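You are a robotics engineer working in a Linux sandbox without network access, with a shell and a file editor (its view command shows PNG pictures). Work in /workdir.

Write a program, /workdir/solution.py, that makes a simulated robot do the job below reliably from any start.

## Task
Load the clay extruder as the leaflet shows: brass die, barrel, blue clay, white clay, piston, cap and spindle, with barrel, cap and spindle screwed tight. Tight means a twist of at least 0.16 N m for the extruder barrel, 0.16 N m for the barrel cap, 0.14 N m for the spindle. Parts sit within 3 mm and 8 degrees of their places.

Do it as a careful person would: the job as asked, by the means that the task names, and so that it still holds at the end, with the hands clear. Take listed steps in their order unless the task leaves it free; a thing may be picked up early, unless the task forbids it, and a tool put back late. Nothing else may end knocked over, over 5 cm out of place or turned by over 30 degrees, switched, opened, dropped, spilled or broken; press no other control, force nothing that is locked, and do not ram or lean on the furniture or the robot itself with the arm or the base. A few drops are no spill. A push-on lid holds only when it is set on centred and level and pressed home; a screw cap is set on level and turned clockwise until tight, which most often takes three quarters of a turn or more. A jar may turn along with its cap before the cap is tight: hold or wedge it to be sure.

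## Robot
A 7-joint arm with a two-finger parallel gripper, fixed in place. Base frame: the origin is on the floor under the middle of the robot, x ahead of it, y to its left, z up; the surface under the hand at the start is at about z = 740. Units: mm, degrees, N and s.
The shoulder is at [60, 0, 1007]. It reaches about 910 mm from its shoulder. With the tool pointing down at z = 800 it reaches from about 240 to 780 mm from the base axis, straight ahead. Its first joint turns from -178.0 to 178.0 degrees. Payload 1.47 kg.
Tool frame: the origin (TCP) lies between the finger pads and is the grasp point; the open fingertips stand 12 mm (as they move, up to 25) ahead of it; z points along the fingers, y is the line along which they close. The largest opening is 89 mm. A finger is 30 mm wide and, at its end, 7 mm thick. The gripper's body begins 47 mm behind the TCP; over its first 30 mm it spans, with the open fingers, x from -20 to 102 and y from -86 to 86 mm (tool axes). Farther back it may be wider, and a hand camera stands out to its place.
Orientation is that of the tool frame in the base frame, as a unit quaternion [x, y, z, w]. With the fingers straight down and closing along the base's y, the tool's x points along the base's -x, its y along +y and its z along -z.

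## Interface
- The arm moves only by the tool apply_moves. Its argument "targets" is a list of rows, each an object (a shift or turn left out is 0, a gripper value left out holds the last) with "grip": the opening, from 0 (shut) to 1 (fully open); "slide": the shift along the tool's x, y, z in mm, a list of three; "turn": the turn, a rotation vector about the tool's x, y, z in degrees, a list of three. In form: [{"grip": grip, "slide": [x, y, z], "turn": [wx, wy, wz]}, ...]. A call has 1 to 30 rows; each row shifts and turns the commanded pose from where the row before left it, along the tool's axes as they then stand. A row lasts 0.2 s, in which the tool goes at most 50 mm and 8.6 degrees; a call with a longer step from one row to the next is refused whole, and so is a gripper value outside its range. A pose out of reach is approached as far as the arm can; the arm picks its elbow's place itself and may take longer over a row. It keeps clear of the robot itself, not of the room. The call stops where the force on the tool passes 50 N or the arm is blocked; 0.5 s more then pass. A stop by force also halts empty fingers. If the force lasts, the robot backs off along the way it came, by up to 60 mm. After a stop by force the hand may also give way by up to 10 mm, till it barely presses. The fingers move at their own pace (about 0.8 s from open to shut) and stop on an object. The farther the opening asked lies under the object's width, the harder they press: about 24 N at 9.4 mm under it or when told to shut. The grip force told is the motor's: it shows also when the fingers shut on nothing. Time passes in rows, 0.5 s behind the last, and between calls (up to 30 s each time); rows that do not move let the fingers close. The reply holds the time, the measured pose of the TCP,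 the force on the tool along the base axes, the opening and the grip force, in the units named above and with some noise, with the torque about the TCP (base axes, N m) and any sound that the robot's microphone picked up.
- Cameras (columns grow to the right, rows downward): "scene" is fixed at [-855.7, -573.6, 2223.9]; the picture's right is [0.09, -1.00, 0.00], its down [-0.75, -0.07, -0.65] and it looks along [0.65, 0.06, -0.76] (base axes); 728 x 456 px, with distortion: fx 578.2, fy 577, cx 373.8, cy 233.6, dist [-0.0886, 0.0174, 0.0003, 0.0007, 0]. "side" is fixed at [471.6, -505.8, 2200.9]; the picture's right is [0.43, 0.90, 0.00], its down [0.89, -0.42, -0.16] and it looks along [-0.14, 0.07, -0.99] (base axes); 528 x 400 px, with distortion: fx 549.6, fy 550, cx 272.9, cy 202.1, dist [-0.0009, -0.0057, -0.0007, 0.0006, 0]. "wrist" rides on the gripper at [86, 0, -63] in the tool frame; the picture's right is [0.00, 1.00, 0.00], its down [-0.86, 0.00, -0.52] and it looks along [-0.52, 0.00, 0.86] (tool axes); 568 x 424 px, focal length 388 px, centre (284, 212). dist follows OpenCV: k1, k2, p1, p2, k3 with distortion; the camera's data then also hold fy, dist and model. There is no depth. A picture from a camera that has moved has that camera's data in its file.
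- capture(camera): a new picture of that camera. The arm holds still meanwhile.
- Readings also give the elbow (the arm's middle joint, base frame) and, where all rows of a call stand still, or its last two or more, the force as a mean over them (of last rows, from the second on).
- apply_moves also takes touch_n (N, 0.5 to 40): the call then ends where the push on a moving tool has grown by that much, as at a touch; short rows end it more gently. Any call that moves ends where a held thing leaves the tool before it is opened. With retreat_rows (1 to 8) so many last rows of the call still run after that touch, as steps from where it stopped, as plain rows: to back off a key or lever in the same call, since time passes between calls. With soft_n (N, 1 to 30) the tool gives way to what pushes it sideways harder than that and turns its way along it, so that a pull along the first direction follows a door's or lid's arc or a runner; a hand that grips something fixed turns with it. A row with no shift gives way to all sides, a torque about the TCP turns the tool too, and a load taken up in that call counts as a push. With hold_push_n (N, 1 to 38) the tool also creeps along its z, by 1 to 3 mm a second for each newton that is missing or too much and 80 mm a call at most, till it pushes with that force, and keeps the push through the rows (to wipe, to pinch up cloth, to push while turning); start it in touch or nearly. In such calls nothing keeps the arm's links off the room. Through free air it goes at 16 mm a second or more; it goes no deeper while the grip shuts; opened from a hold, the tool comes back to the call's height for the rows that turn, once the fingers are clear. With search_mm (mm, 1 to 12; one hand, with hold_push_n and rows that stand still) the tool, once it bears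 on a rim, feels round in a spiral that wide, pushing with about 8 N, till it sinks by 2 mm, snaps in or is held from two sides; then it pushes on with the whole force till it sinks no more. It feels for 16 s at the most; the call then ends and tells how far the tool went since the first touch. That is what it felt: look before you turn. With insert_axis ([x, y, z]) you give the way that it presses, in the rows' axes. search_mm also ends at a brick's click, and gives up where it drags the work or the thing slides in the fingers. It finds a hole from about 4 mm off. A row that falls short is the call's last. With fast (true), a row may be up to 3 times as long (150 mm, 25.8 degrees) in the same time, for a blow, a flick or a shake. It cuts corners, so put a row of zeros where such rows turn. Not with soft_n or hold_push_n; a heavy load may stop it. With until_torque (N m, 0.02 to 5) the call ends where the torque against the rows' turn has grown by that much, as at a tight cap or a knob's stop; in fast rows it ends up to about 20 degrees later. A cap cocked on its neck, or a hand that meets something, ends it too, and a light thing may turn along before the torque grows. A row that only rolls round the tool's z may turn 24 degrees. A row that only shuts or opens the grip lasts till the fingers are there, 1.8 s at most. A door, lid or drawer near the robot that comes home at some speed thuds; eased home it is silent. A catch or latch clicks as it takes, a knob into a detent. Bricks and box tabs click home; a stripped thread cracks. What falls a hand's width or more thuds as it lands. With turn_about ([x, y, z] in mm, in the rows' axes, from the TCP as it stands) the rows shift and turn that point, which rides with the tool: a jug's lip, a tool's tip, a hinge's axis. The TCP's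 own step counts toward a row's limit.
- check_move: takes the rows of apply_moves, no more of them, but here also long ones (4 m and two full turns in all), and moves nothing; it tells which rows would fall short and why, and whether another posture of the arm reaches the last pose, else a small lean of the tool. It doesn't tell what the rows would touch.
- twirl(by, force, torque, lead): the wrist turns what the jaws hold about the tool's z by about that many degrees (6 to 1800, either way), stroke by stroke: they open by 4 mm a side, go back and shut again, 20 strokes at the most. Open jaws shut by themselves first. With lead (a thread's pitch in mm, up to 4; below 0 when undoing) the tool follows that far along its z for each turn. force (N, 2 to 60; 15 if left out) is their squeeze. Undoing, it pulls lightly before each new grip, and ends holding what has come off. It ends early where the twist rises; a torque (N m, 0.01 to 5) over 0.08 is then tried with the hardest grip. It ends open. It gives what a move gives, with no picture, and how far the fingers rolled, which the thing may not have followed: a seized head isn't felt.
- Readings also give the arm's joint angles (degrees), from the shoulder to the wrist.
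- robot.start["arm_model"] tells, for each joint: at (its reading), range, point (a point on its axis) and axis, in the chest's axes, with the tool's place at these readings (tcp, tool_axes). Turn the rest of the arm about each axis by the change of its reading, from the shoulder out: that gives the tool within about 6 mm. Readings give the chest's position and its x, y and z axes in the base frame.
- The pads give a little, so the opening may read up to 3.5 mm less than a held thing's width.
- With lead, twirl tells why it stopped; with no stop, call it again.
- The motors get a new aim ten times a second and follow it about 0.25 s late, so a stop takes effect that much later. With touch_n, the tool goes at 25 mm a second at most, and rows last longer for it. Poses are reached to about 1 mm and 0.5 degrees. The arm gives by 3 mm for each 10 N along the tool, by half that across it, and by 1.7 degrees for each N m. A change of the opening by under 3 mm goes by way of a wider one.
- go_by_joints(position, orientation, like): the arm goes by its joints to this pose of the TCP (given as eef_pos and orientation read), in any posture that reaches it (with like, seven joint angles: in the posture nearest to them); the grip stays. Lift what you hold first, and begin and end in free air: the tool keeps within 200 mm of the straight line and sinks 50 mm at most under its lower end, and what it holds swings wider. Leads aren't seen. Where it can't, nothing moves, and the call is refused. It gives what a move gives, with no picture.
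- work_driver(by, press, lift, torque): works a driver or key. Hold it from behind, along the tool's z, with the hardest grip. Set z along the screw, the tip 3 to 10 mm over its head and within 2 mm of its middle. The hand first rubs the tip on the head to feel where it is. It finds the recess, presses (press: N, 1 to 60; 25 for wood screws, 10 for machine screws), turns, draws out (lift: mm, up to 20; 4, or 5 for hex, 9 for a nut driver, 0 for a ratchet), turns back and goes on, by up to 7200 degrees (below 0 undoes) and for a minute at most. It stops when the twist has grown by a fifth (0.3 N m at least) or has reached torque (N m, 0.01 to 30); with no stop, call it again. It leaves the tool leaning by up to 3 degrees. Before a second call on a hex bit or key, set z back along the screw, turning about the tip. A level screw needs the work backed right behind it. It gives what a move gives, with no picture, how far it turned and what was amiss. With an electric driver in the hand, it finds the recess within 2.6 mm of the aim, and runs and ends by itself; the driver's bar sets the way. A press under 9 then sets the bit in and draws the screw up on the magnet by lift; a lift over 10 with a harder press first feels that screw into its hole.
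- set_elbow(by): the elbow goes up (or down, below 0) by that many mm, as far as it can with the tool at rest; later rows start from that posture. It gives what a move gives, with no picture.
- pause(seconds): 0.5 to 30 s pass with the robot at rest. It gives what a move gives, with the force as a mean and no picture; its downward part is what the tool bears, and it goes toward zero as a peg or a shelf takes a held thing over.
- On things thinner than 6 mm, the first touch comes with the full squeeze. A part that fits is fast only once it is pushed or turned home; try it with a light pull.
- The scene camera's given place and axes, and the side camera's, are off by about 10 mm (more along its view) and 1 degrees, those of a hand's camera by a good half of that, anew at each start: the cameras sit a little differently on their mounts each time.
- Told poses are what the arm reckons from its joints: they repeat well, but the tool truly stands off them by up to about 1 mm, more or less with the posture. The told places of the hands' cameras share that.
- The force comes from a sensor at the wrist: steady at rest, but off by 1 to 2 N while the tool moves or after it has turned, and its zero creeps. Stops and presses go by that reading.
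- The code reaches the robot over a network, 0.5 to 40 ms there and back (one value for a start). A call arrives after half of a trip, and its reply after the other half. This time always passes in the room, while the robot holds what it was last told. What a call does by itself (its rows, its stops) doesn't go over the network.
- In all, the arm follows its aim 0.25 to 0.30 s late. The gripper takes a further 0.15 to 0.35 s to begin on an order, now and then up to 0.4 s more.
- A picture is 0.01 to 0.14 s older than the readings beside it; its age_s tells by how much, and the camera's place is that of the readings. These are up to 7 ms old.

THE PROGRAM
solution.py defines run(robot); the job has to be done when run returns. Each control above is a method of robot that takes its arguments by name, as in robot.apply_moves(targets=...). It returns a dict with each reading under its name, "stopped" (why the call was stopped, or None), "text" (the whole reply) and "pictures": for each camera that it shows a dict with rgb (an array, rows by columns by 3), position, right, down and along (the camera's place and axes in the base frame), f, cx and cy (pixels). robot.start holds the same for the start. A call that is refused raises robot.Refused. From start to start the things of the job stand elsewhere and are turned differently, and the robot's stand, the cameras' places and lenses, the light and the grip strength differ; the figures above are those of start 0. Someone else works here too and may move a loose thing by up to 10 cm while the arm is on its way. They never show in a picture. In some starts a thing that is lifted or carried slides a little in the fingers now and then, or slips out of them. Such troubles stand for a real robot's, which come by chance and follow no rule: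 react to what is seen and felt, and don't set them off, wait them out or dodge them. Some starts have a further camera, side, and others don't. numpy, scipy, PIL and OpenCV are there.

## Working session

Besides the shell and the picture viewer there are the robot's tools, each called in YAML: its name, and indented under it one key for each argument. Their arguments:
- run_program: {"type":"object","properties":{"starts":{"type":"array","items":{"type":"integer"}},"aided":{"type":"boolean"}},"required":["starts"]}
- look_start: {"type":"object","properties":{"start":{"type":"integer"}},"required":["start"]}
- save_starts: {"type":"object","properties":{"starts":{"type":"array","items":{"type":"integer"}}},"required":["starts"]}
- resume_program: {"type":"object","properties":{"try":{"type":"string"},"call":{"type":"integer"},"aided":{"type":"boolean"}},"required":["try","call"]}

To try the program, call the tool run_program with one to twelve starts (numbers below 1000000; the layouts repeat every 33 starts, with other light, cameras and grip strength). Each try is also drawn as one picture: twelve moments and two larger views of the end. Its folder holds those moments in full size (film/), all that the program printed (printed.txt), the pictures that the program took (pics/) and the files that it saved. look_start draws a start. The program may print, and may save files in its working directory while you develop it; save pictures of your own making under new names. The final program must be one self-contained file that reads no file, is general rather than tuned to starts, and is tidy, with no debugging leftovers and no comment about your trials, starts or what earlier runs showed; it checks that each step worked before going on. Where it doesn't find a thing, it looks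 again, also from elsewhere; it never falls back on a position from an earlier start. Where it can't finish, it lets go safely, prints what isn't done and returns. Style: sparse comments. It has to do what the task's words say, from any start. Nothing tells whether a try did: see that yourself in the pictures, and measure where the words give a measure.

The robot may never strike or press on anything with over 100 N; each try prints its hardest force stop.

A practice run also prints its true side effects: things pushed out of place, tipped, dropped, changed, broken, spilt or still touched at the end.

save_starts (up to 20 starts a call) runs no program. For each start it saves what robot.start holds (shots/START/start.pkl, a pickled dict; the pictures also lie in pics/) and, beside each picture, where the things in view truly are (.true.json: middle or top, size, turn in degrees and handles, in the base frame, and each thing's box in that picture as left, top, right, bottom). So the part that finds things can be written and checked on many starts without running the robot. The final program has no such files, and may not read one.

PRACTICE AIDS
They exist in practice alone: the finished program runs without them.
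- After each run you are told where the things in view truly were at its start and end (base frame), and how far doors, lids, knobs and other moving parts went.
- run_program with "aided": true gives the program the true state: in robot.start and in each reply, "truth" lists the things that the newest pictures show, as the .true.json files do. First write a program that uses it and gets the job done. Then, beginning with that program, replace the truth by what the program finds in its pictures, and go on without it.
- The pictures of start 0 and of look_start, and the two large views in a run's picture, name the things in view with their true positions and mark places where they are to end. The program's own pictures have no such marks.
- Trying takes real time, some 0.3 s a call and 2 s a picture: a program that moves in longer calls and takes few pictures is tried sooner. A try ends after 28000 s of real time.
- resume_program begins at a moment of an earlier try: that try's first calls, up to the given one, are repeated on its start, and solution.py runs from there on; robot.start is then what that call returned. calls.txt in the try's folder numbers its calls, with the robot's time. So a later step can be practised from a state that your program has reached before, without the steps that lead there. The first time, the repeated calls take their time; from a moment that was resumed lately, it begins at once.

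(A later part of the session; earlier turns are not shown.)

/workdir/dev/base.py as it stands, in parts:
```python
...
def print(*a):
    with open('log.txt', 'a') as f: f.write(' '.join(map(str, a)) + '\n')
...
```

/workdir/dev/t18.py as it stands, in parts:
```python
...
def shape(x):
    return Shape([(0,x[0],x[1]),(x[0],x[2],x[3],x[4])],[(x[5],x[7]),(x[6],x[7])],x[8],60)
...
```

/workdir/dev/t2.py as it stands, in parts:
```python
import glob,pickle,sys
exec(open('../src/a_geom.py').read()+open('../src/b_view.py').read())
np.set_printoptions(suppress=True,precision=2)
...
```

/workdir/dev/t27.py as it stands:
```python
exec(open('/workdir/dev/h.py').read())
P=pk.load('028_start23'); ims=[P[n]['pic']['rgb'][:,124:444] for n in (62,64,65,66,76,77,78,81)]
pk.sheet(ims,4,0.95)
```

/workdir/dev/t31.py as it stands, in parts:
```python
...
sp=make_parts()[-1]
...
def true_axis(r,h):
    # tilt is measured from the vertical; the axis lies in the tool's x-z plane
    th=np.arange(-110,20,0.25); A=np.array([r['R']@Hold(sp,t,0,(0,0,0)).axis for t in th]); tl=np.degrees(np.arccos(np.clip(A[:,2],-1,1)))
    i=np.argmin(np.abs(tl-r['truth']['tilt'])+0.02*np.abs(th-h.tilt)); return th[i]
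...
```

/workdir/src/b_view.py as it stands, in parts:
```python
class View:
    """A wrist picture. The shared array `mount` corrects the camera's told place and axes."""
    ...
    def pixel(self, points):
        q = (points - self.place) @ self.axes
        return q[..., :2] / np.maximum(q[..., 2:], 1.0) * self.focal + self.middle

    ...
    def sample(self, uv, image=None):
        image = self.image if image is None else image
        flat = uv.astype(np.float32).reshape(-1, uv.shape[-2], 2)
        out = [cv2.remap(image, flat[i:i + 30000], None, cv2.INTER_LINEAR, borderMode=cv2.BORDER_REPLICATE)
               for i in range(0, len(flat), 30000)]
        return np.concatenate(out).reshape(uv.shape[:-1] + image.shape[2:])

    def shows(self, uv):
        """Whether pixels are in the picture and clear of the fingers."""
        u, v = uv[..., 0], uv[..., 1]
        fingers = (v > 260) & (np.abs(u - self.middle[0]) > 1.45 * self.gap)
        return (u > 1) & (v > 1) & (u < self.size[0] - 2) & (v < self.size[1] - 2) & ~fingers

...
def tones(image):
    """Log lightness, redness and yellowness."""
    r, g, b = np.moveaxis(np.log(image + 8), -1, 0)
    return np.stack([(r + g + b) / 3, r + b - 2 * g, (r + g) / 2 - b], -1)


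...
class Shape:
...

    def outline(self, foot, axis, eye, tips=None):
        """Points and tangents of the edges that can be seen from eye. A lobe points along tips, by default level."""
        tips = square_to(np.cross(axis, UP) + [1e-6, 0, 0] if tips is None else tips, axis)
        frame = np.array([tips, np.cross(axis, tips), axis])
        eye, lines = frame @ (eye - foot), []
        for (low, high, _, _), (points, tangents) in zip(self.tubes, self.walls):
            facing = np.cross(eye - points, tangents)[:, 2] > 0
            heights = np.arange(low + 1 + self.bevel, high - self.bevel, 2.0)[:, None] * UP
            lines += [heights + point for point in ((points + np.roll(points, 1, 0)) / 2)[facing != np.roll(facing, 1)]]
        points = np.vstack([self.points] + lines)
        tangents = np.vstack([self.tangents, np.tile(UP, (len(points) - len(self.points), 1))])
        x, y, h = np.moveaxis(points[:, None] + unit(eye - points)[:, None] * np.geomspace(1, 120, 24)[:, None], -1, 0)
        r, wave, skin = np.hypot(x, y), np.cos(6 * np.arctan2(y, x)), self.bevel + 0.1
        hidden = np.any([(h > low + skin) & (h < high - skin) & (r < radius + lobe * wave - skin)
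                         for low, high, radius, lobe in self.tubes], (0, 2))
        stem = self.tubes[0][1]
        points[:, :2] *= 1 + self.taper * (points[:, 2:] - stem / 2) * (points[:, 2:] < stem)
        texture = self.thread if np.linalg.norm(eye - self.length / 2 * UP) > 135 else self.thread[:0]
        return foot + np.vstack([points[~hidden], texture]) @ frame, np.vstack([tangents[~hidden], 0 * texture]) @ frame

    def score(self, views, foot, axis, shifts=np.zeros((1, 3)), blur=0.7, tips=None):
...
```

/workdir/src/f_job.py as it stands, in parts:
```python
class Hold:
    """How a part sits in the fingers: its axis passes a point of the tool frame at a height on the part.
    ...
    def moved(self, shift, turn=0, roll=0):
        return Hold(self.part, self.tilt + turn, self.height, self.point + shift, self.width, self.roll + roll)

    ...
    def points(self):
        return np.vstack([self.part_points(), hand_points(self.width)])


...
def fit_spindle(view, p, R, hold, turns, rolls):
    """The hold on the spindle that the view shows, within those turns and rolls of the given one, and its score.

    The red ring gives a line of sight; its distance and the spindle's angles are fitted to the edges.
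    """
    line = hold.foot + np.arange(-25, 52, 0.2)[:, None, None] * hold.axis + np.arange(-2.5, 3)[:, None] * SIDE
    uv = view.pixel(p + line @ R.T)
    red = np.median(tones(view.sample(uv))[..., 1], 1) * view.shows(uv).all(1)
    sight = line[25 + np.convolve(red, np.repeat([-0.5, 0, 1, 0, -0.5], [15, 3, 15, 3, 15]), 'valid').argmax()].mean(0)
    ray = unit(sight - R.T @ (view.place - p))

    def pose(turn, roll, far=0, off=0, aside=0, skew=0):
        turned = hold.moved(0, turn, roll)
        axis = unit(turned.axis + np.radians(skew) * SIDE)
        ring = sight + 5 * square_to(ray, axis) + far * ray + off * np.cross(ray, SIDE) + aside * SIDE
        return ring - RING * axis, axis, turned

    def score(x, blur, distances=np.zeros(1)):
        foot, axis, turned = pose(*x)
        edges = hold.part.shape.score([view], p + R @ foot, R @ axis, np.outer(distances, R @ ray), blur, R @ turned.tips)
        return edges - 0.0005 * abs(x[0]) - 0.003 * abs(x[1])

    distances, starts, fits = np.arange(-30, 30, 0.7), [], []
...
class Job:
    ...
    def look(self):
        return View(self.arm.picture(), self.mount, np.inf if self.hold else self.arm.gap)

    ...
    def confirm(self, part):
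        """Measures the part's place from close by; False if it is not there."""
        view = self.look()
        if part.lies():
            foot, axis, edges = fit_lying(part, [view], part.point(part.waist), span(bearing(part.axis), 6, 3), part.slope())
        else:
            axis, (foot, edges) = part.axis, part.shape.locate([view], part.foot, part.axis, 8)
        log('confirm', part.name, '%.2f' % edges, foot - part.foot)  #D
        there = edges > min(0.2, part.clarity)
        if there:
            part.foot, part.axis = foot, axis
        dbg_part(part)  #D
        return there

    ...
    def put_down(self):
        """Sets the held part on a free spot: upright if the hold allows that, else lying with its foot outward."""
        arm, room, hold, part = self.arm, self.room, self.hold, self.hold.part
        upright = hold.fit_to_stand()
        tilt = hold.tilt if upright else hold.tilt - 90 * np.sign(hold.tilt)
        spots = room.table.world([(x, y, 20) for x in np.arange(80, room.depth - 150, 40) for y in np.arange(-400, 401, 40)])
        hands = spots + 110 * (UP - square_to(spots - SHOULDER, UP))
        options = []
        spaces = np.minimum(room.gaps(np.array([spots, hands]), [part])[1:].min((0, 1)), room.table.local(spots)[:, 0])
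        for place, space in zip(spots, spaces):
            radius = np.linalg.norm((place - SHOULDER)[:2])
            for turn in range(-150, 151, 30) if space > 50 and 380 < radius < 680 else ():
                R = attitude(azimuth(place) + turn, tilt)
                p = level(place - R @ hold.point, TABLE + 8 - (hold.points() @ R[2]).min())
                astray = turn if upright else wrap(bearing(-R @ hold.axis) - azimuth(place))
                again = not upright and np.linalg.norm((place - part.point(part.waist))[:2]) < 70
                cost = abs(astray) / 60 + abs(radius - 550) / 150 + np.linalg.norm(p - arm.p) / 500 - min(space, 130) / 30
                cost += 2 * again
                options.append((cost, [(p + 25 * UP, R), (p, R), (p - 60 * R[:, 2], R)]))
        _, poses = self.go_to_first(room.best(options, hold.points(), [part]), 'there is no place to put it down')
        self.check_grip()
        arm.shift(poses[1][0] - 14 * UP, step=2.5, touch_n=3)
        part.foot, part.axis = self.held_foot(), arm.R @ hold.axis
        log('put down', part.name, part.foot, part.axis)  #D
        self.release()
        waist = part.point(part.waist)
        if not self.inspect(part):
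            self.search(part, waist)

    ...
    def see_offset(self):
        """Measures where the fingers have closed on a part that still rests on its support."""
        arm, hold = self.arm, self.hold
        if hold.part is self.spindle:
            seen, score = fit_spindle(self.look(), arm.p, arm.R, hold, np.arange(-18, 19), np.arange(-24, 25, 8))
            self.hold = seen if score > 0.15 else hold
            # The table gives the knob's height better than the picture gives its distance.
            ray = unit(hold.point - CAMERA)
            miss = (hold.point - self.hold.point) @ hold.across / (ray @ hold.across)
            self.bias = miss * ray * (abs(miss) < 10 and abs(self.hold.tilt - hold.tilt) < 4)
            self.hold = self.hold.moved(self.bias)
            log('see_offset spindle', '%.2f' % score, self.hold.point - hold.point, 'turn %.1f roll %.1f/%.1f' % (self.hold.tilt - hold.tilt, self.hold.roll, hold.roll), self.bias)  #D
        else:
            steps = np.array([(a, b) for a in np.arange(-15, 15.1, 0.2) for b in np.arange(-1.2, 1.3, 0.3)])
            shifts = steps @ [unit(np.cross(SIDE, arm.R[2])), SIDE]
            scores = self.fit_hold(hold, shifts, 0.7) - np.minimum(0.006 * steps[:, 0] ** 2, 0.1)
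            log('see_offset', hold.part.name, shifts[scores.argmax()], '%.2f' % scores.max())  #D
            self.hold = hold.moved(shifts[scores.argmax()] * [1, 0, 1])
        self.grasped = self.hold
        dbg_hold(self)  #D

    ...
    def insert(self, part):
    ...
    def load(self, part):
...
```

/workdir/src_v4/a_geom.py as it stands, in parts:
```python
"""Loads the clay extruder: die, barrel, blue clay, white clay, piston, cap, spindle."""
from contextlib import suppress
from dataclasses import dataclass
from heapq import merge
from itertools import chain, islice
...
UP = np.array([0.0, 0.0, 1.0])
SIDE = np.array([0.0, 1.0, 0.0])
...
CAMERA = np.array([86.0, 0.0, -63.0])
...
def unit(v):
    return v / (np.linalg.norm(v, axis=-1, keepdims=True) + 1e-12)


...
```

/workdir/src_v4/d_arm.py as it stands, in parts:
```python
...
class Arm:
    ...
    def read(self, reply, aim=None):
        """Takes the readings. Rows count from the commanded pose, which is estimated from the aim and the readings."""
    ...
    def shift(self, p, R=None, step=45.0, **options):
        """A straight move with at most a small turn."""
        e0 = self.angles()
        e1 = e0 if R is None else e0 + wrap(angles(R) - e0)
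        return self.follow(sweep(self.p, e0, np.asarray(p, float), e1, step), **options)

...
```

View /workdir/pics/v.png

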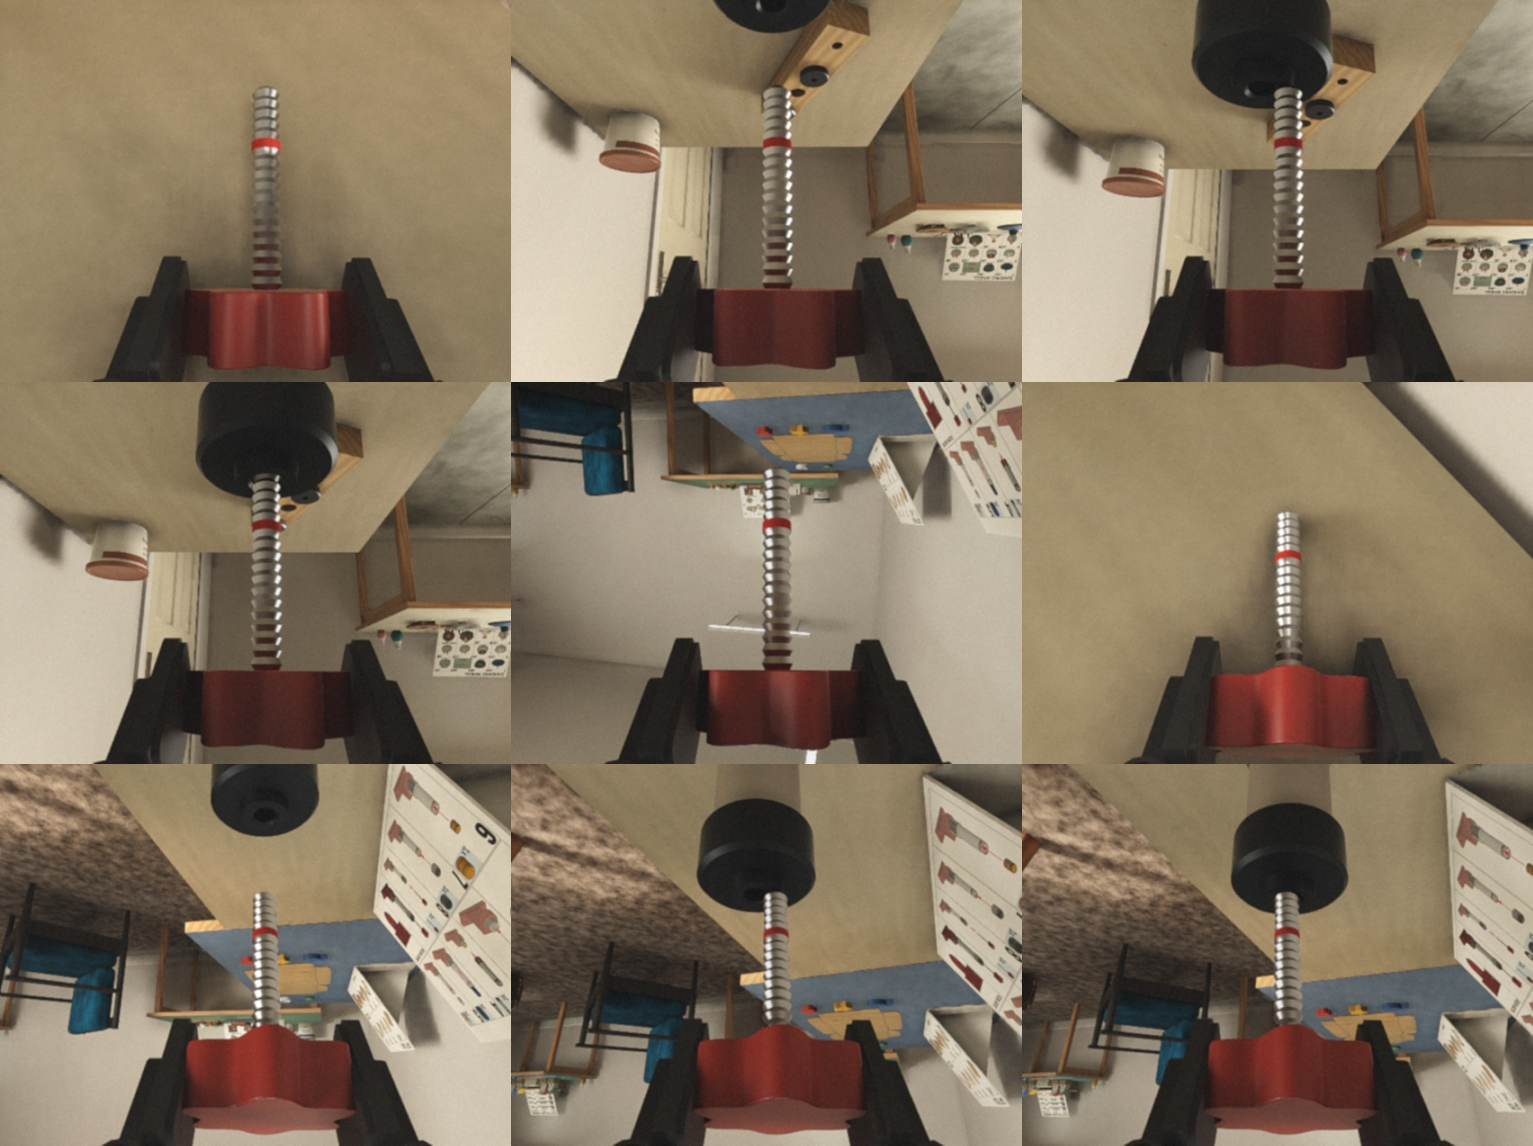

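```bash
cd /workdir && cat dev/h.py | head -40; cat > dev/t32.py <<'E'
exec(open('/workdir/dev/t31.py').read())
P=pk.load('028_start23')
for n in (62,63,64,65,66,77,78,80,81):
    r=P[n]; hold=Hold(sp,*r['hold'][1:]); view=View(r['pic'],r['mount'],np.inf); p,R=r['p'],r['R']
    hs=np.arange(-25, 52, 0.2); line = hold.foot + hs[:, None, None] * hold.axis + np.arange(-2.5, 3)[:, None] * SIDE
    uv = view.pixel(p + line @ R.T); c=view.sample(uv); row=[]
    for red in (tones(c)[...,1], c[...,0]-c[...,1:].max(-1), (c[...,0]-c[...,1:].max(-1))/(c[...,0]+60)):
        x=np.convolve(np.median(red,1)*view.shows(uv).all(1), np.repeat([-0.5, 0, 1, 0, -0.5], [15, 3, 15, 3, 15]), 'valid')
        i=x.argmax(); y=x.copy(); y[max(0,i-25):i+25]=-9; row+=[hs[25+i],y.max()/x[i]]
    print(n,r['gap'],r['hold'][1:],np.round(row,2).tolist())
E
python3 dev/t32.py; grep -n -v '^   \.' runs/028_start23/log.txt | sed -n '/plan spindle/,$p' | head -48 | cut -c1-170
```

```text
import glob,pickle,sys,os,time
for f in sorted(glob.glob('/workdir/src/[a-f]_*.py')): exec(compile(open(f).read(),f,'exec'))
np.set_printoptions(suppress=True,precision=2,linewidth=200)
def survey(d):
    saved,boss=pickle.load(open(d+'/survey.pkl','rb')); mount=np.zeros(6)
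    V=[View(r['pictures']['wrist'],mount) for t,r in saved]
    if not os.path.exists(d+'/cal.npy'):
        b,n=calibrate(V,mount,boss); np.save(d+'/cal.npy',np.append(mount,b))
    x=np.load(d+'/cal.npy'); mount[:]=x[:6]
    for v in V: v.update()
    T={t['name']:t for _,r in saved for t in r['truth']}
    return V,x[6:],T
def dirs(pat='015'): return sorted(glob.glob('/workdir/runs/%s_start*'%pat),key=lambda d:int(d.split('start')[1]))
def wrist(f,mount,gap=OPEN): return View(pickle.load(open(f,"rb"))["pictures"]["wrist"],mount,gap)
M0=np.array([7.5,4.8,-3.3,0.1,0.27,0.0])
sys.path.insert(0,'/workdir/dev'); import pk
def runviews(d):
    P=pk.load(d); mount=P[max(P)]['mount'].copy()
    for r in P.values(): r['view']=View(r['pic'],mount,np.inf if r['hold'] else r['gap'])
    return P,P[max(P)]['boss']
def log(*a): print(*a)
def dbg_part(*a): pass
dbg_room=dbg_hold=dbg_reply=dbg_part
62 52.1 (np.float64(-45.0), 78, array([ 0.04,  0.  , 10.2 ])) [19.6, 0.05, 19.6, 0.06, 19.6, 0.07]
63 51.5 (np.float64(-44.58628862602637), 78, array([-0.23, -0.09,  9.93])) [18.2, 0.03, 18.2, 0.12, 18.2, 0.16]
64 51.5 (np.float64(-43.53007873576365), 78, array([0.87, 0.22, 9.44])) [18.6, 0.04, 18.6, 0.06, 18.6, 0.06]
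65 51.5 (np.float64(-43.573502071390834), 78, array([ 1.66,  0.18, 10.57])) [20.2, 0.02, 20.2, 0.04, 20.2, 0.04]
66 50.8 (np.float64(-68.62950527034847), 78, array([-22.69,   0.37,  60.86])) [21.4, 0.1, 21.2, 0.29, 21.4, 0.28]
77 45.2 (np.float64(-30.0), 78, array([-0.06,  0.  , 11.11])) [25.6, 0.06, 25.6, 0.05, 25.6, 0.07]
78 45.2 (np.float64(-42.85550801130637), 78, array([-19.81,   0.13,  26.39])) [16.4, 0.03, 16.4, 0.1, 16.4, 0.08]
80 45.2 (np.float64(-35.89719638336797), 78, array([-10.27,   0.23,  20.45])) [19.6, 0.02, 19.6, 0.06, 19.6, 0.06]
81 45.2 (np.float64(-35.78332272268088), 78, array([-12.83,   0.17,  17.12])) [15.4, 0.04, 15.4, 0.06, 15.4, 0.06]
281:plan spindle 17.1 [41. -0.  0.] theta -90 26
283:confirm spindle 0.30 [-2.   1.3  0. ]
284:  TRUE spindle [533.0, 360.0, 771.0] tilt 90 yaw -48.0 err [-0.8 -1.7  0. ] -0.4
287:  HOLD spindle [533.0, 360.0, 771.0] tilt 90 mine 90.1 err(tool) [-1.7  1.  -0. ] off axis [56.8 89.1]
292:TROUBLE spindle the arm falls short
296:TROUBLE spindle the arm falls short
300:TROUBLE spindle the arm falls short
304:put down spindle [672.   80.4 806.6] [-1.  -0.1 -0. ]
316:find spindle [(0.21, 180, ([627. ,  73.6, 784.1])), (0.12, 75, ([644. ,  57.4, 756. ])), (0.12, 75, ([644. ,  57.4, 756. ])), (0.11, 75, ([638.5,  95.4, 756. ]))]
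317:  TRUE spindle [630.0, 76.0, 784.0] tilt 180 yaw -22.0 err [-3.  -2.4  0.1] 
322:plan spindle 8.3 [-73. -30.   0.] theta 150 26
324:confirm spindle 0.04 [-8.8 -7.3  0. ]
325:  TRUE spindle [566.0, 105.0, 784.0] tilt 180 yaw -20.0 err [ 61.  -31.4   0.1] 
336:find spindle [(0.33, 180, ([565.8, 104.2, 784.1])), (0.09, 90, ([554.5, 107.1, 763. ])), (0.09, 75, ([557.3, 103.7, 756. ])), (0.06, 75, ([ 658.6, -186.2,  756. ]))]
337:  TRUE spindle [566.0, 105.0, 784.0] tilt 180 yaw -20.0 err [-0.2 -0.8  0.1] 
352:find spindle [(0.16, 180, ([568.5, 104.2, 784.1])), (0.1, 75, ([579.7,  87.8, 756. ])), (0.1, 75, ([579.6,  87.7, 756. ])), (0.1, 75, ([584.7,  75.8, 756. ]))]
353:  TRUE spindle [566.0, 105.0, 784.0] tilt 180 yaw -20.0 err [ 2.5 -0.8  0.1] 
358:plan spindle 8.2 [-48. -30.   0.] theta 150 26
360:confirm spindle 0.38 [-2.1 -2.3  0. ]
361:  TRUE spindle [566.0, 105.0, 784.0] tilt 180 yaw -20.0 err [ 0.4 -3.1  0.1] 
364:  HOLD spindle [566.0, 105.0, 784.0] tilt 180 mine 179.8 err(tool) [ 2.2  1.9 -1.4] off axis [  89.8 -165.9]
373:put down spindle [649.9  -3.1 766.9] [-0.1  1.   0. ]
390:find spindle [(0.34, 90, ([643.1,  40.5, 763. ])), (0.34, 90, ([643.1,  40.5, 763. ])), (0.17, 75, ([644.4,  43.6, 756. ])), (0.07, 180, ([642.4,  66.9, 784.1]))]
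391:  TRUE spindle [644.0, 41.0, 763.0] tilt 90 yaw -173.0 err [-0.9 -0.6  0. ] 0.4
399:plan spindle 9.9 [-83.  45.   0.] theta -45 67
401:confirm spindle 0.32 [-0.6 -0.6  0. ]
402:  TRUE spindle [644.0, 41.0, 763.0] tilt 90 yaw -173.0 err [-1.  -1.1  0. ] -0.3
405:  HOLD spindle [644.0, 41.0, 763.0] tilt 90 mine 89.9 err(tool) [0.7 1.2 0.7] off axis [ 167.8 -229.9]
407:see_offset spindle 0.26 [-0.3 -0.1 -0.3] turn 0.4 roll 0.0/-0.0 [-1.2  0.   1.1]
408:  HOLD spindle [644.0, 41.0, 763.0] tilt 90 mine 89.5 err(tool) [0.2 1.1 0.6] off axis [ 167.8 -229.9]
414:see_swing 0.29 [ 1.1  0.3 -0.5] turn 1.1
415:  HOLD spindle [477.0, 270.0, 1004.0] tilt 0 mine 1.2 err(tool) [-0.5  0.3 -1.1] off axis [ 0.8 -0.9]
419:see_swing 0.28 [ 1.   0.3 -0.3] turn 1.0
420:  HOLD spindle [470.0, 266.0, 966.0] tilt 1 mine 0.1 err(tool) [ 0.3  0.5 -0.7] off axis [-6.2 -4.9]
421:felt spindle -1.3 True
422:  HOLD spindle [470.0, 266.0, 966.0] tilt 1 mine 0.1 err(tool) [1.2 0.5 0.3] off axis [-6.2 -4.9]
427:see_swing 0.15 [-22.5   0.5  50.9] turn -24.0
428:  HOLD spindle [477.0, 272.0, 961.0] tilt 0 mine 24.9 err(tool) [-15.7   0.7  37.8] off axis [0.8 1.1]
429:peck [0. 0. 0.] [0.7 0.5 0. ] depth 4.1 slid
438:see_swing 0.08 [-5.2 -0.3 15.3] turn -32.6
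439:TROUBLE spindle it is not to be seen in the fingers
447:put down spindle [494.3 588.3 758.5] [-0.6 -0.8  0. ]
466:find spindle [(0.03, 75, ([507.5, 536.4, 756. ])), (0.02, 90, ([499.3, 554.9, 763. ])), (0.01, 180, ([476. , 539.2, 784.1])), (0.0, 180, ([473.7, 513.9, 784.1]))]
479:find spindle [(0.24, 75, ([518.5, 584.5, 756. ])), (0.19, 90, ([514., 587., 763.])), (0.18, 90, ([499.3, 327.2, 763. ])), (0.18, 75, ([526.2, 339.5, 756. ]))]
480:  TRUE spindle [517.0, 587.0, 757.0] tilt 73 yaw -82.0 err [ 1.5 -2.4 -1. ] 90.6
501:find spindle [(0.24, 75, ([513.4, 585.4, 756. ])), (0.15, 90, ([513.6, 583.5, 763. ])), (0.09, 180, ([511.5, 560.2, 784.1])), (0.09, 180, ([522.5, 552.9, 784.1]))]
502:  TRUE spindle [517.0, 587.0, 757.0] tilt 73 yaw -82.0 err [-3.6 -1.6 -1. ] 90.0
509:plan spindle 9.6 [98. 45.  0.] theta -30 67
```

```bash
cd /workdir && sed -n 276,304p runs/028_start23/log.txt | cut -c1-230; cat > dev/t32.py <<'E'
exec(open('/workdir/dev/t31.py').read())
P=pk.load('028_start23')
h0=Hold(sp,*P[63]['hold'][1:])
for n in (63,64,65,66):
    r=P[n]; view=View(r['pic'],r['mount'],np.inf); p,R=r['p'],r['R']
    print(n, fit_spindle(view,p,R,h0,np.arange(-36,37),[0])[1], fit_spindle(view,p,R,h0,np.arange(-2,3),[0])[1])
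    for tt in (np.arange(-36,37),np.arange(-2,3)):
        s,sc=fit_spindle(view,p,R,h0,tt,[0]); print('   ',s.point-h0.point,s.tilt-h0.tilt,sc)
    print('   null',[sp.shape.score([view],p+R@h0.foot,R@h0.axis,np.outer(np.arange(-3,3.1,1),R@unit(h0.point-CAMERA)),b,R@h0.tips).round(2) for b in (2.0,1.0)])
E
python3 dev/t32.py
```

```text
   . #206 picture 45
mounted cap [-0.1  0.1  0.1] edges 0.40 like 0.96
  TRUE cap [477.0, 272.0, 906.0] tilt 0 yaw 143.0 err [-0.8 -1.1  0. ] 
   . #207 t443 [530.9 355.3 856.5] [40.3 -0.   0. ] F [-0.1  0.4  0. ] gap 26.4 j [ 22  30  18  96 -11  56   4]   
   . #208 t444 [530.8 355.1 856.7] [40.3 -0.   0. ] F [ 0.   0.5 -0.1] gap 26.4 j [ 22  30  18  96 -11  56   4]  {'out of reach, approached as far as the arm can': 'row 1'} OUTOFREACH
plan spindle 17.1 [41. -0.  0.] theta -90 26
   . #209 picture 46
confirm spindle 0.30 [-2.   1.3  0. ]
  TRUE spindle [533.0, 360.0, 771.0] tilt 90 yaw -48.0 err [-0.8 -1.7  0. ] -0.4
   . #210 t447 [529.2 355.4 785.8] [41.4 -0.   0. ] F [-0.3 -0.3  0.4] gap 26.4 j [ 23  37  16  98 -14  47   4]   
   . #211 t449 [529.3 355.4 786. ] [41.7  0.1 -0. ] F [-0.1  0.2  0.3] gap 9.2 j [ 23  37  17  98 -14  47   4]   
  HOLD spindle [533.0, 360.0, 771.0] tilt 90 mine 90.1 err(tool) [-1.7  1.  -0. ] off axis [56.8 89.1]
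   . #213 t450 [529.9 355.3 816.5] [41.8  0.1 -0. ] F [ 0.   0.  -0.6] gap 9.2 j [ 22  34  17  98 -12  50   3]   
   . #214 t453 [598.9 197.6 905.8] [22.1  0.1 -0.1] F [ 0.3 -0.5 -0.7] gap 9.6 j [10 23 12 97 -5 60  2]   
   . #215 t454 [625.5  73.1 830. ] [7.6 1.5 0. ] F [ 0.1 -0.9 21.2] gap 9.6 j [  2  27   6 104  -3  47   2]   
   . #216 t456 [588.9  70.1 958.6] [ 7.7 -0.5 -0.1] F [ 0.1 -0.4 -0.4] gap 9.6 j [  2  13   6 102  -2  65   1]   
TROUBLE spindle the arm falls short
   . #217 t457 [588.5  70.3 983.3] [ 7.7 -0.5 -0.1] F [-0.1  0.  -0.6] gap 9.6 j [ 2 12  6 99 -2 69  1]   
   . #218 t460 [624.   73.5 827.5] [7.2 1.3 0. ] F [ 0.6 -0.6 19.3] gap 9.6 j [  3  27   5 105  -3  47   2]   
   . #219 t461 [587.3  69.7 959.9] [ 7.3 -0.6  0. ] F [-0.2 -0.3 -0.6] gap 9.6 j [  2  13   6 102  -2  66   1]   
TROUBLE spindle the arm falls short
   . #220 t463 [587.3  69.8 984.9] [ 7.2 -0.3  0. ] F [-0.1 -0.3 -1. ] gap 9.6 j [  2  12   6 100  -1  69   1]   
   . #221 t465 [624.1  73.3 824.4] [7.7 1.3 0.1] F [ 2.2 -0.4 14.7] gap 9.6 j [  3  28   5 105  -3  46   2]   
   . #222 t467 [588.   69.5 961.8] [ 7.2 -0.5 -0.2] F [ 0.  -0.1 -0.3] gap 9.6 j [  2  13   6 102  -2  66   1]   
TROUBLE spindle the arm falls short
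   . #223 t469 [587.9  69.4 987.3] [ 7.2 -0.4 -0.2] F [ 0.2  0.  -0.8] gap 9.6 j [ 2 12  6 99 -2 70  1]   
   . #224 t471 [622.8  73.7 821.1] [7.7 0.9 0.1] F [ 2.3  0.5 10.5] gap 9.6 j [  3  28   5 105  -3  47   2]   
   . #225 t472 [624.   74.  820.6] [7.6 1.2 0. ] F [-0.5  0.1  0.8] gap 9.6 j [  3  28   5 105  -3  46   2] STOP stopped in row 3: the force on the tool changed by as much as was asked; the commanded pose now lies on the ro  
put down spindle [672.   80.4 806.6] [-1.  -0.1 -0. ]
63 0.2891149427701545 0.2891149427701545
    [ 2.42  0.38 -1.62] 1.0528444769909697 0.2891149427701545
    [ 2.42  0.38 -1.62] 1.0528444769909697 0.2891149427701545
   null [array([0.23, 0.23, 0.23, 0.23, 0.23, 0.23, 0.24]), array([0.15, 0.15, 0.15, 0.14, 0.15, 0.16, 0.16])]
64 0.2847150726174769 0.2847150726174769
    [ 2.18  0.2  -1.26] 1.0183867468439018 0.2847150726174769
    [ 2.18  0.2  -1.26] 1.0183867468439018 0.2847150726174769
   null [array([0.2 , 0.21, 0.21, 0.2 , 0.21, 0.22, 0.22]), array([0.14, 0.15, 0.13, 0.13, 0.14, 0.15, 0.15])]
65 0.15098438300132075 0.2642118928510953
    [-21.97   0.44  48.81] -24.004930800343445 0.15098438300132075
    [ 1.65  0.54 -0.45] 0.8463888851145782 0.2642118928510953
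   null [array([0.14, 0.14, 0.13, 0.13, 0.13, 0.14, 0.15]), array([0.08, 0.08, 0.07, 0.06, 0.06, 0.07, 0.08])]
66 0.07539733550256339 0.30422358526910825
    [-4.69 -0.13 13.22] -32.54260537030116 0.07539733550256339
    [ 2.56  0.28 -1.19] 0.9088924048590457 0.30422358526910825
   null [array([0.12, 0.12, 0.1 , 0.1 , 0.1 , 0.11, 0.11]), array([0.08, 0.07, 0.06, 0.05, 0.05, 0.06, 0.06])]
```

```bash
cd /workdir && for f in runs/02[3-8]_start*/log.txt; do if grep -q 'plan spindle.* \(26\|18\)$' $f; then echo "== $f"; grep -v '^   \.' $f | grep -A9 'plan spindle.* \(26\|18\)$' | grep -E 'plan spindle|put down|TROUBLE|TRUE' | cut -c1-130 | head -8; fi; done
```

```text
== runs/023_start1/log.txt
plan spindle 10.9 [ 37.  -0. -15.] theta 90 26
  TRUE spindle [630.0, 367.0, 763.0] tilt 90 yaw 126.0 err [1.1 0.  0. ] 0.0
put down spindle [695.6 -28.9 765.2] [-0.9  0.5 -0. ]
  TRUE spindle [657.0, -11.0, 763.0] tilt 90 yaw -119.0 err [ 0.3 -0.   0. ] -0.3
== runs/023_start32/log.txt
plan spindle 11.7 [144.  -0. -15.] theta -90 26
  TRUE spindle [511.0, 619.0, 763.0] tilt 90 yaw 54.0 err [-1.4 -0.9  0. ] 0.6
put down spindle [290.9 548.6 765.7] [-0.4 -0.9  0. ]
  TRUE spindle [269.0, 509.0, 763.0] tilt 90 yaw -25.0 err [-0.2 -1.1  0. ] 0.4
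== runs/024_start1/log.txt
plan spindle 10.7 [ 35.   0. -15.] theta 90 26
  TRUE spindle [630.0, 367.0, 763.0] tilt 90 yaw 126.0 err [1.  0.3 0. ] -0.6
put down spindle [697.3  21.1 768.2] [-0.9 -0.5 -0. ]
  TRUE spindle [664.0, -3.0, 763.0] tilt 90 yaw -57.0 err [ 0.8 -0.4  0. ] -0.4
== runs/027_start18/log.txt
plan spindle 19.3 [ 44.  -0. -15.] theta 90 26
  TRUE spindle [379.0, 265.0, 763.0] tilt 90 yaw 134.0 err [-0.   0.1  0. ] 0.6
put down spindle [626.8 133.2 765.3] [-0.8 -0.7  0. ]
  TRUE spindle [597.0, 100.0, 763.0] tilt 90 yaw -47.0 err [0.  0.2 0. ] 0.3
plan spindle 10.1 [43. 45.  0.] theta -45 67
  TRUE spindle [597.0, 100.0, 763.0] tilt 90 yaw -47.0 err [0.  0.2 0. ] -0.4
== runs/028_start23/log.txt
plan spindle 17.1 [41. -0.  0.] theta -90 26
  TRUE spindle [533.0, 360.0, 771.0] tilt 90 yaw -48.0 err [-0.8 -1.7  0. ] -0.4
TROUBLE spindle the arm falls short
TROUBLE spindle the arm falls short
TROUBLE spindle the arm falls short
put down spindle [672.   80.4 806.6] [-1.  -0.1 -0. ]
  TRUE spindle [630.0, 76.0, 784.0] tilt 180 yaw -22.0 err [-3.  -2.4  0.1] 
plan spindle 8.3 [-73. -30.   0.] theta 150 26
```

```bash
cd /workdir && cp -r src src_v5 && cat > /tmp/e.py <<'E'
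import sys; sys.path.insert(0,'/workdir/dev'); from ed import ed
ed('b_view.py',
"""    def outline(self, foot, axis, eye, tips=None):""",
"""    def smooth(self):
        shape = copy(self)
        shape.thread = self.thread[:0]
        return shape

    def outline(self, foot, axis, eye, tips=None):""",
"""        texture = self.thread if np.linalg.norm(eye - self.length / 2 * UP) > 135 else self.thread[:0]
        return foot + np.vstack([points[~hidden], texture]) @ frame, np.vstack([tangents[~hidden], 0 * texture]) @ frame
""",
"""        points, tangents = np.vstack([points[~hidden], self.thread]), np.vstack([tangents[~hidden], 0 * self.thread])
        return foot + points @ frame, tangents @ frame
""")
ed('a_geom.py', "from contextlib import suppress\n", "from contextlib import suppress\nfrom copy import copy\n")
ed('f_job.py',
"""    ray = unit(sight - R.T @ (view.place - p))
""",
"""    ray, shape = unit(sight - R.T @ (view.place - p)), hold.part.shape.smooth()
""",
"""        edges = hold.part.shape.score([view], p + R @ foot, R @ axis, np.outer(distances, R @ ray), blur, R @ turned.tips)
        return edges - 0.0005 * abs(x[0]) - 0.003 * abs(x[1])
""",
"""        edges = shape.score([view], p + R @ foot, R @ axis, np.outer(distances, R @ ray), blur, R @ turned.tips)
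        return edges - 0.0005 * abs(x[0]) - ROLLPEN * abs(x[1])
""",
"""np.arange(-18, 19), np.arange(-24, 25, 8))""", """np.arange(-18, 19), np.arange(-30, 30, 7.5))""",
"""(abs(miss) < 10 and abs(self.hold.tilt - hold.tilt) < 4)""",
"""(abs(miss) < 10 and abs(self.hold.tilt - hold.tilt) < 4
                                      and abs(self.hold.roll - hold.roll) < 20)""",
"there = edges > min(0.2, part.clarity)", "there = edges > min(0.2, 0.8 * part.clarity)",
"""                options.append((cost, [(p + 25 * UP, R), (p, R), (p - 60 * R[:, 2], R)]))""",
"""                options.append((cost, [(p + 65 * UP, R), (p, R), (p - 60 * R[:, 2], R)]))""",
"""        arm.shift(poses[1][0] - 14 * UP, step=2.5, touch_n=3)
""",
"""        if not arm.shift(poses[1][0] + 5 * UP, step=5, touch_n=4):
            arm.shift(poses[1][0] - 14 * UP, step=2.5, touch_n=3)
""")
E
python3 /tmp/e.py; cat > dev/t33.py <<'E'
# regression of the in-hand spindle estimator against the truth
exec(open('/workdir/dev/t31.py').read())
from multiprocessing import Pool
ROLLPEN=float(sys.argv[1]) if len(sys.argv)>1 else 0.001
G=[]
for r in C:
    if r['first']: G.append([])
    if G and r['gap']>40: G[-1].append(r)
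def one(g):
    out=[]
    for r in g:
        view=View(r['pic'],r['mount'],np.inf); p,R=r['p'],r['R']
        if r['first']:
            h0=Hold(sp,*r['hold'][1:]); h,sc=fit_spindle(view,p,R,h0,np.arange(-18,19),np.arange(-30,30,7.5)); g0=h
        else: h,sc=fit_spindle(view,p,R,g0,np.arange(-36,37),[0])
        e=R.T@(p+R@(h.foot+44*h.axis)-r['truth']['centre']); dt=h.tilt-true_axis(r,h)
        out.append((r['run'],r['n'],r['first'],r['gap'],sc,e,dt,h.roll,e-44*(h.axis-Hold(sp,h.tilt-dt,0,(0,0,0)).axis)))
    return out
with Pool() as P: res=P.map(one,[g for g in G if g])
A=[]
for g in res:
    print(g[0][0],g[0][1],'gap',g[0][3],'roll %.0f'%g[0][7],' | '.join('%.2f %4.1f %4.1f %4.1f'%(x[4],x[5][0],x[5][2],x[6]) for x in g)) if len(sys.argv)>2 or max(np.linalg.norm(x[5]) for x in g)>4 or g[0][3]<50.5 else 0
    A+=[(np.linalg.norm(x[5]),abs(x[6]),np.linalg.norm(x[8]),x[4]) for x in g]
A=np.array(A); print(len(A),'centre,tilt,tip,score: median',np.median(A,0),'p90',np.percentile(A,90,0),'max',A.max(0),'min',A.min(0))
E
nproc; time python3 dev/t33.py 0.001;  python3 dev/t33.py 0.0 | tail -12
```

```text
2
023_start3 56 gap 50.4 roll -13 0.26  0.1 -2.3  0.2 | 0.30  0.5 -3.1  0.5 | 0.30 -0.1 -3.1 -1.0 | 0.30  0.8 -3.2 -0.5
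023_start21 46 gap 50.8 roll -2 0.29  2.3 -5.1  1.3 | 0.30  3.8 -4.6  0.2 | 0.30  3.9 -5.3  0.9 | 0.30  3.9 -5.4  0.1 | 0.30  3.7 -5.2  0.9
023_start21 106 gap 50.8 roll -1 0.27  3.9 -5.1 -0.0 | 0.32  3.8 -5.1  1.2 | 0.32  3.5 -4.9  0.8 | 0.31  3.4 -5.1 -1.0 | 0.31  3.5 -5.2 -1.0
023_start32 55 gap 50.4 roll -13 0.25 -0.1 -1.3 -0.1 | 0.28  1.6 -3.1 -0.0 | 0.28  1.0 -2.7 -0.1 | 0.28  1.2 -3.2 -0.2 | 0.29  1.2 -2.4 -0.6
024_start12 56 gap 50.9 roll -25 0.04 -4.3 -26.1 182.7
024_start21 47 gap 50.8 roll -2 0.28  1.9 -4.1  0.4 | 0.29  2.3 -3.0  0.4 | 0.29  1.7 -3.4 -0.3 | 0.29  2.1 -3.5  0.3
027_start19 58 gap 50.4 roll 11 0.27 -1.0  0.3 -0.5 | 0.27 -0.7  1.6  0.9 | 0.25 -1.3  1.3 -0.8 | 0.25 -1.2  1.5 -0.3 | 0.24 -1.2  0.8 -0.2
028_start23 77 gap 45.2 roll -30 0.23 -1.2 -2.5 -0.0 | 0.31  0.4 -0.5 -0.2 | 0.32  0.3 -0.6  0.1 | 0.33  0.2 -0.5  0.0 | 0.33  0.3 -0.7 -0.5
146 centre,tilt,tip,score: median [1.68 0.36 1.72 0.27] p90 [3.68 0.97 3.94 0.3 ] max [ 26.46 182.71 110.85   0.33] min [0.21 0.   0.27 0.04]
023_start3 56 gap 50.4 roll -13 0.27  0.1 -2.3  0.2 | 0.30  0.5 -3.1  0.4 | 0.30 -0.0 -3.2 -1.0 | 0.30  0.8 -3.2 -0.5
023_start21 46 gap 50.8 roll -2 0.29  2.4 -5.1  1.1 | 0.30  3.9 -4.7  0.3 | 0.30  3.9 -5.3  0.9 | 0.30  3.9 -5.4 -0.0 | 0.30  3.7 -5.2  0.9
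023_start21 106 gap 50.8 roll -1 0.27  3.7 -4.9  0.2 | 0.32  3.8 -5.1  1.2 | 0.32  3.4 -4.9  0.8 | 0.31  3.3 -5.1 -1.0 | 0.31  3.5 -5.2 -1.1
023_start32 55 gap 50.4 roll -13 0.26 -0.1 -1.4 -0.1 | 0.28  1.6 -3.1 -0.0 | 0.28  1.1 -2.7 -0.0 | 0.28  1.2 -3.2 -0.3 | 0.29  1.2 -2.4 -0.6
024_start12 56 gap 50.9 roll -26 0.07 -4.0 -26.4 182.4
024_start21 47 gap 50.8 roll -2 0.28  2.0 -4.1  0.4 | 0.29  2.3 -2.9  0.4 | 0.29  1.7 -3.4 -0.2 | 0.29  2.2 -3.5  0.3
027_start18 59 gap 50.7 roll -27 0.22 -0.6 -0.0  0.2 | 0.24  3.4 -4.9  5.6 | 0.25  2.8 -5.7  5.6 | 0.22  1.2 -2.4  2.2
027_start19 58 gap 50.4 roll 11 0.28 -1.0  0.2 -0.6 | 0.27 -0.7  1.6  1.0 | 0.25 -1.4  1.4 -0.8 | 0.25 -1.2  1.4 -0.3 | 0.25 -1.2  0.9 -0.2
028_start23 77 gap 45.2 roll -30 0.26 -1.2 -2.5  0.0 | 0.31  0.4 -0.5 -0.2 | 0.32  0.3 -0.6  0.0 | 0.33  0.3 -0.5  0.0 | 0.33  0.2 -0.6 -0.4
146 centre,tilt,tip,score: median [1.7  0.37 1.75 0.27] p90 [4.09 1.03 3.97 0.3 ] max [ 26.66 182.42 110.84   0.34] min [0.23 0.   0.27 0.07]
real	2m48.047s
user	5m11.703s
sys	0m0.713s
```

```bash
cd /workdir && cat > /tmp/e.py <<'E'
import sys; sys.path.insert(0,'/workdir/dev'); from ed import ed
ed('f_job.py',
"ROLLPEN * abs(x[1])", "0.002 * abs(x[1])",
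"""            seen, score = fit_spindle(self.look(), arm.p, arm.R, hold, np.arange(-18, 19), np.arange(-30, 30, 7.5))
""",
"""            between_lobes = arm.gap < hold.width - 3.5
            hold = hold.moved(0, 0, 30 - hold.roll) if between_lobes else hold
            seen, score = fit_spindle(self.look(), arm.p, arm.R, hold, np.arange(-18, 19), np.arange(-24, 25, 8))
""",
"""(abs(miss) < 10 and abs(self.hold.tilt - hold.tilt) < 4
                                      and abs(self.hold.roll - hold.roll) < 20)""",
"""(abs(miss) < 10 and abs(self.hold.tilt - hold.tilt) < 4 and not between_lobes)""")
E
python3 /tmp/e.py && dev/mk.sh && python3 -c "import solution" && cat dev/mk.sh && cat dev/stats.py | head -40
```

```text
1525 solution.py
#!/bin/bash
cd /workdir
if [ "$1" = final ]; then cat src/[a-z]_*.py | grep -v '#D$' > solution.py; else cat src/[a-z]_*.py dev/dbg.py > solution.py; fi
python3 -m py_compile solution.py && wc -l solution.py
import re,sys,glob,numpy as np
T={d:open(d+'/log.txt').read() for r in sys.argv[1:] for d in glob.glob('/workdir/runs/%s_start*'%r)}
def show(name,pat,g=2):
    R={}
    for d,t in T.items():
        for m in re.finditer(pat,t): R.setdefault(m[1],[]).append(float(m[g]))
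    print(name,' | '.join('%s %.2f..%.2f'%(k[:6],min(v),max(v)) for k,v in R.items()))
show('confirm',r'confirm ([a-z ]+) (0\.[2-9]\d)'); show('offset',r'see_offset ([a-z ]+) (?:\[.*?\] )?(0\.\d+)'); show('slide',r'see_slide ([a-z ]+) \[.*?\] (0\.\d+)'); show('swing',r'(see_swing) (0\.\d+)')
show('mounted edges',r'mounted ([a-z ]+) .*edges (\S+)'); show('mounted like',r'mounted ([a-z ]+) .*like (\S+)'); show('mounted z',r'mounted ([a-z ]+) \[\s*\S+\s+\S+\s+(\S+?)\s*\]'); show('felt',r'felt ([a-z ]+) (\S+)'); show('touch',r'touch ([a-z ]+) depth (\S+)')
print('pecks',[t.count('\npeck') for t in T.values()]); print('twirls',[t.count('\ntwirl') for t in T.values()])
```

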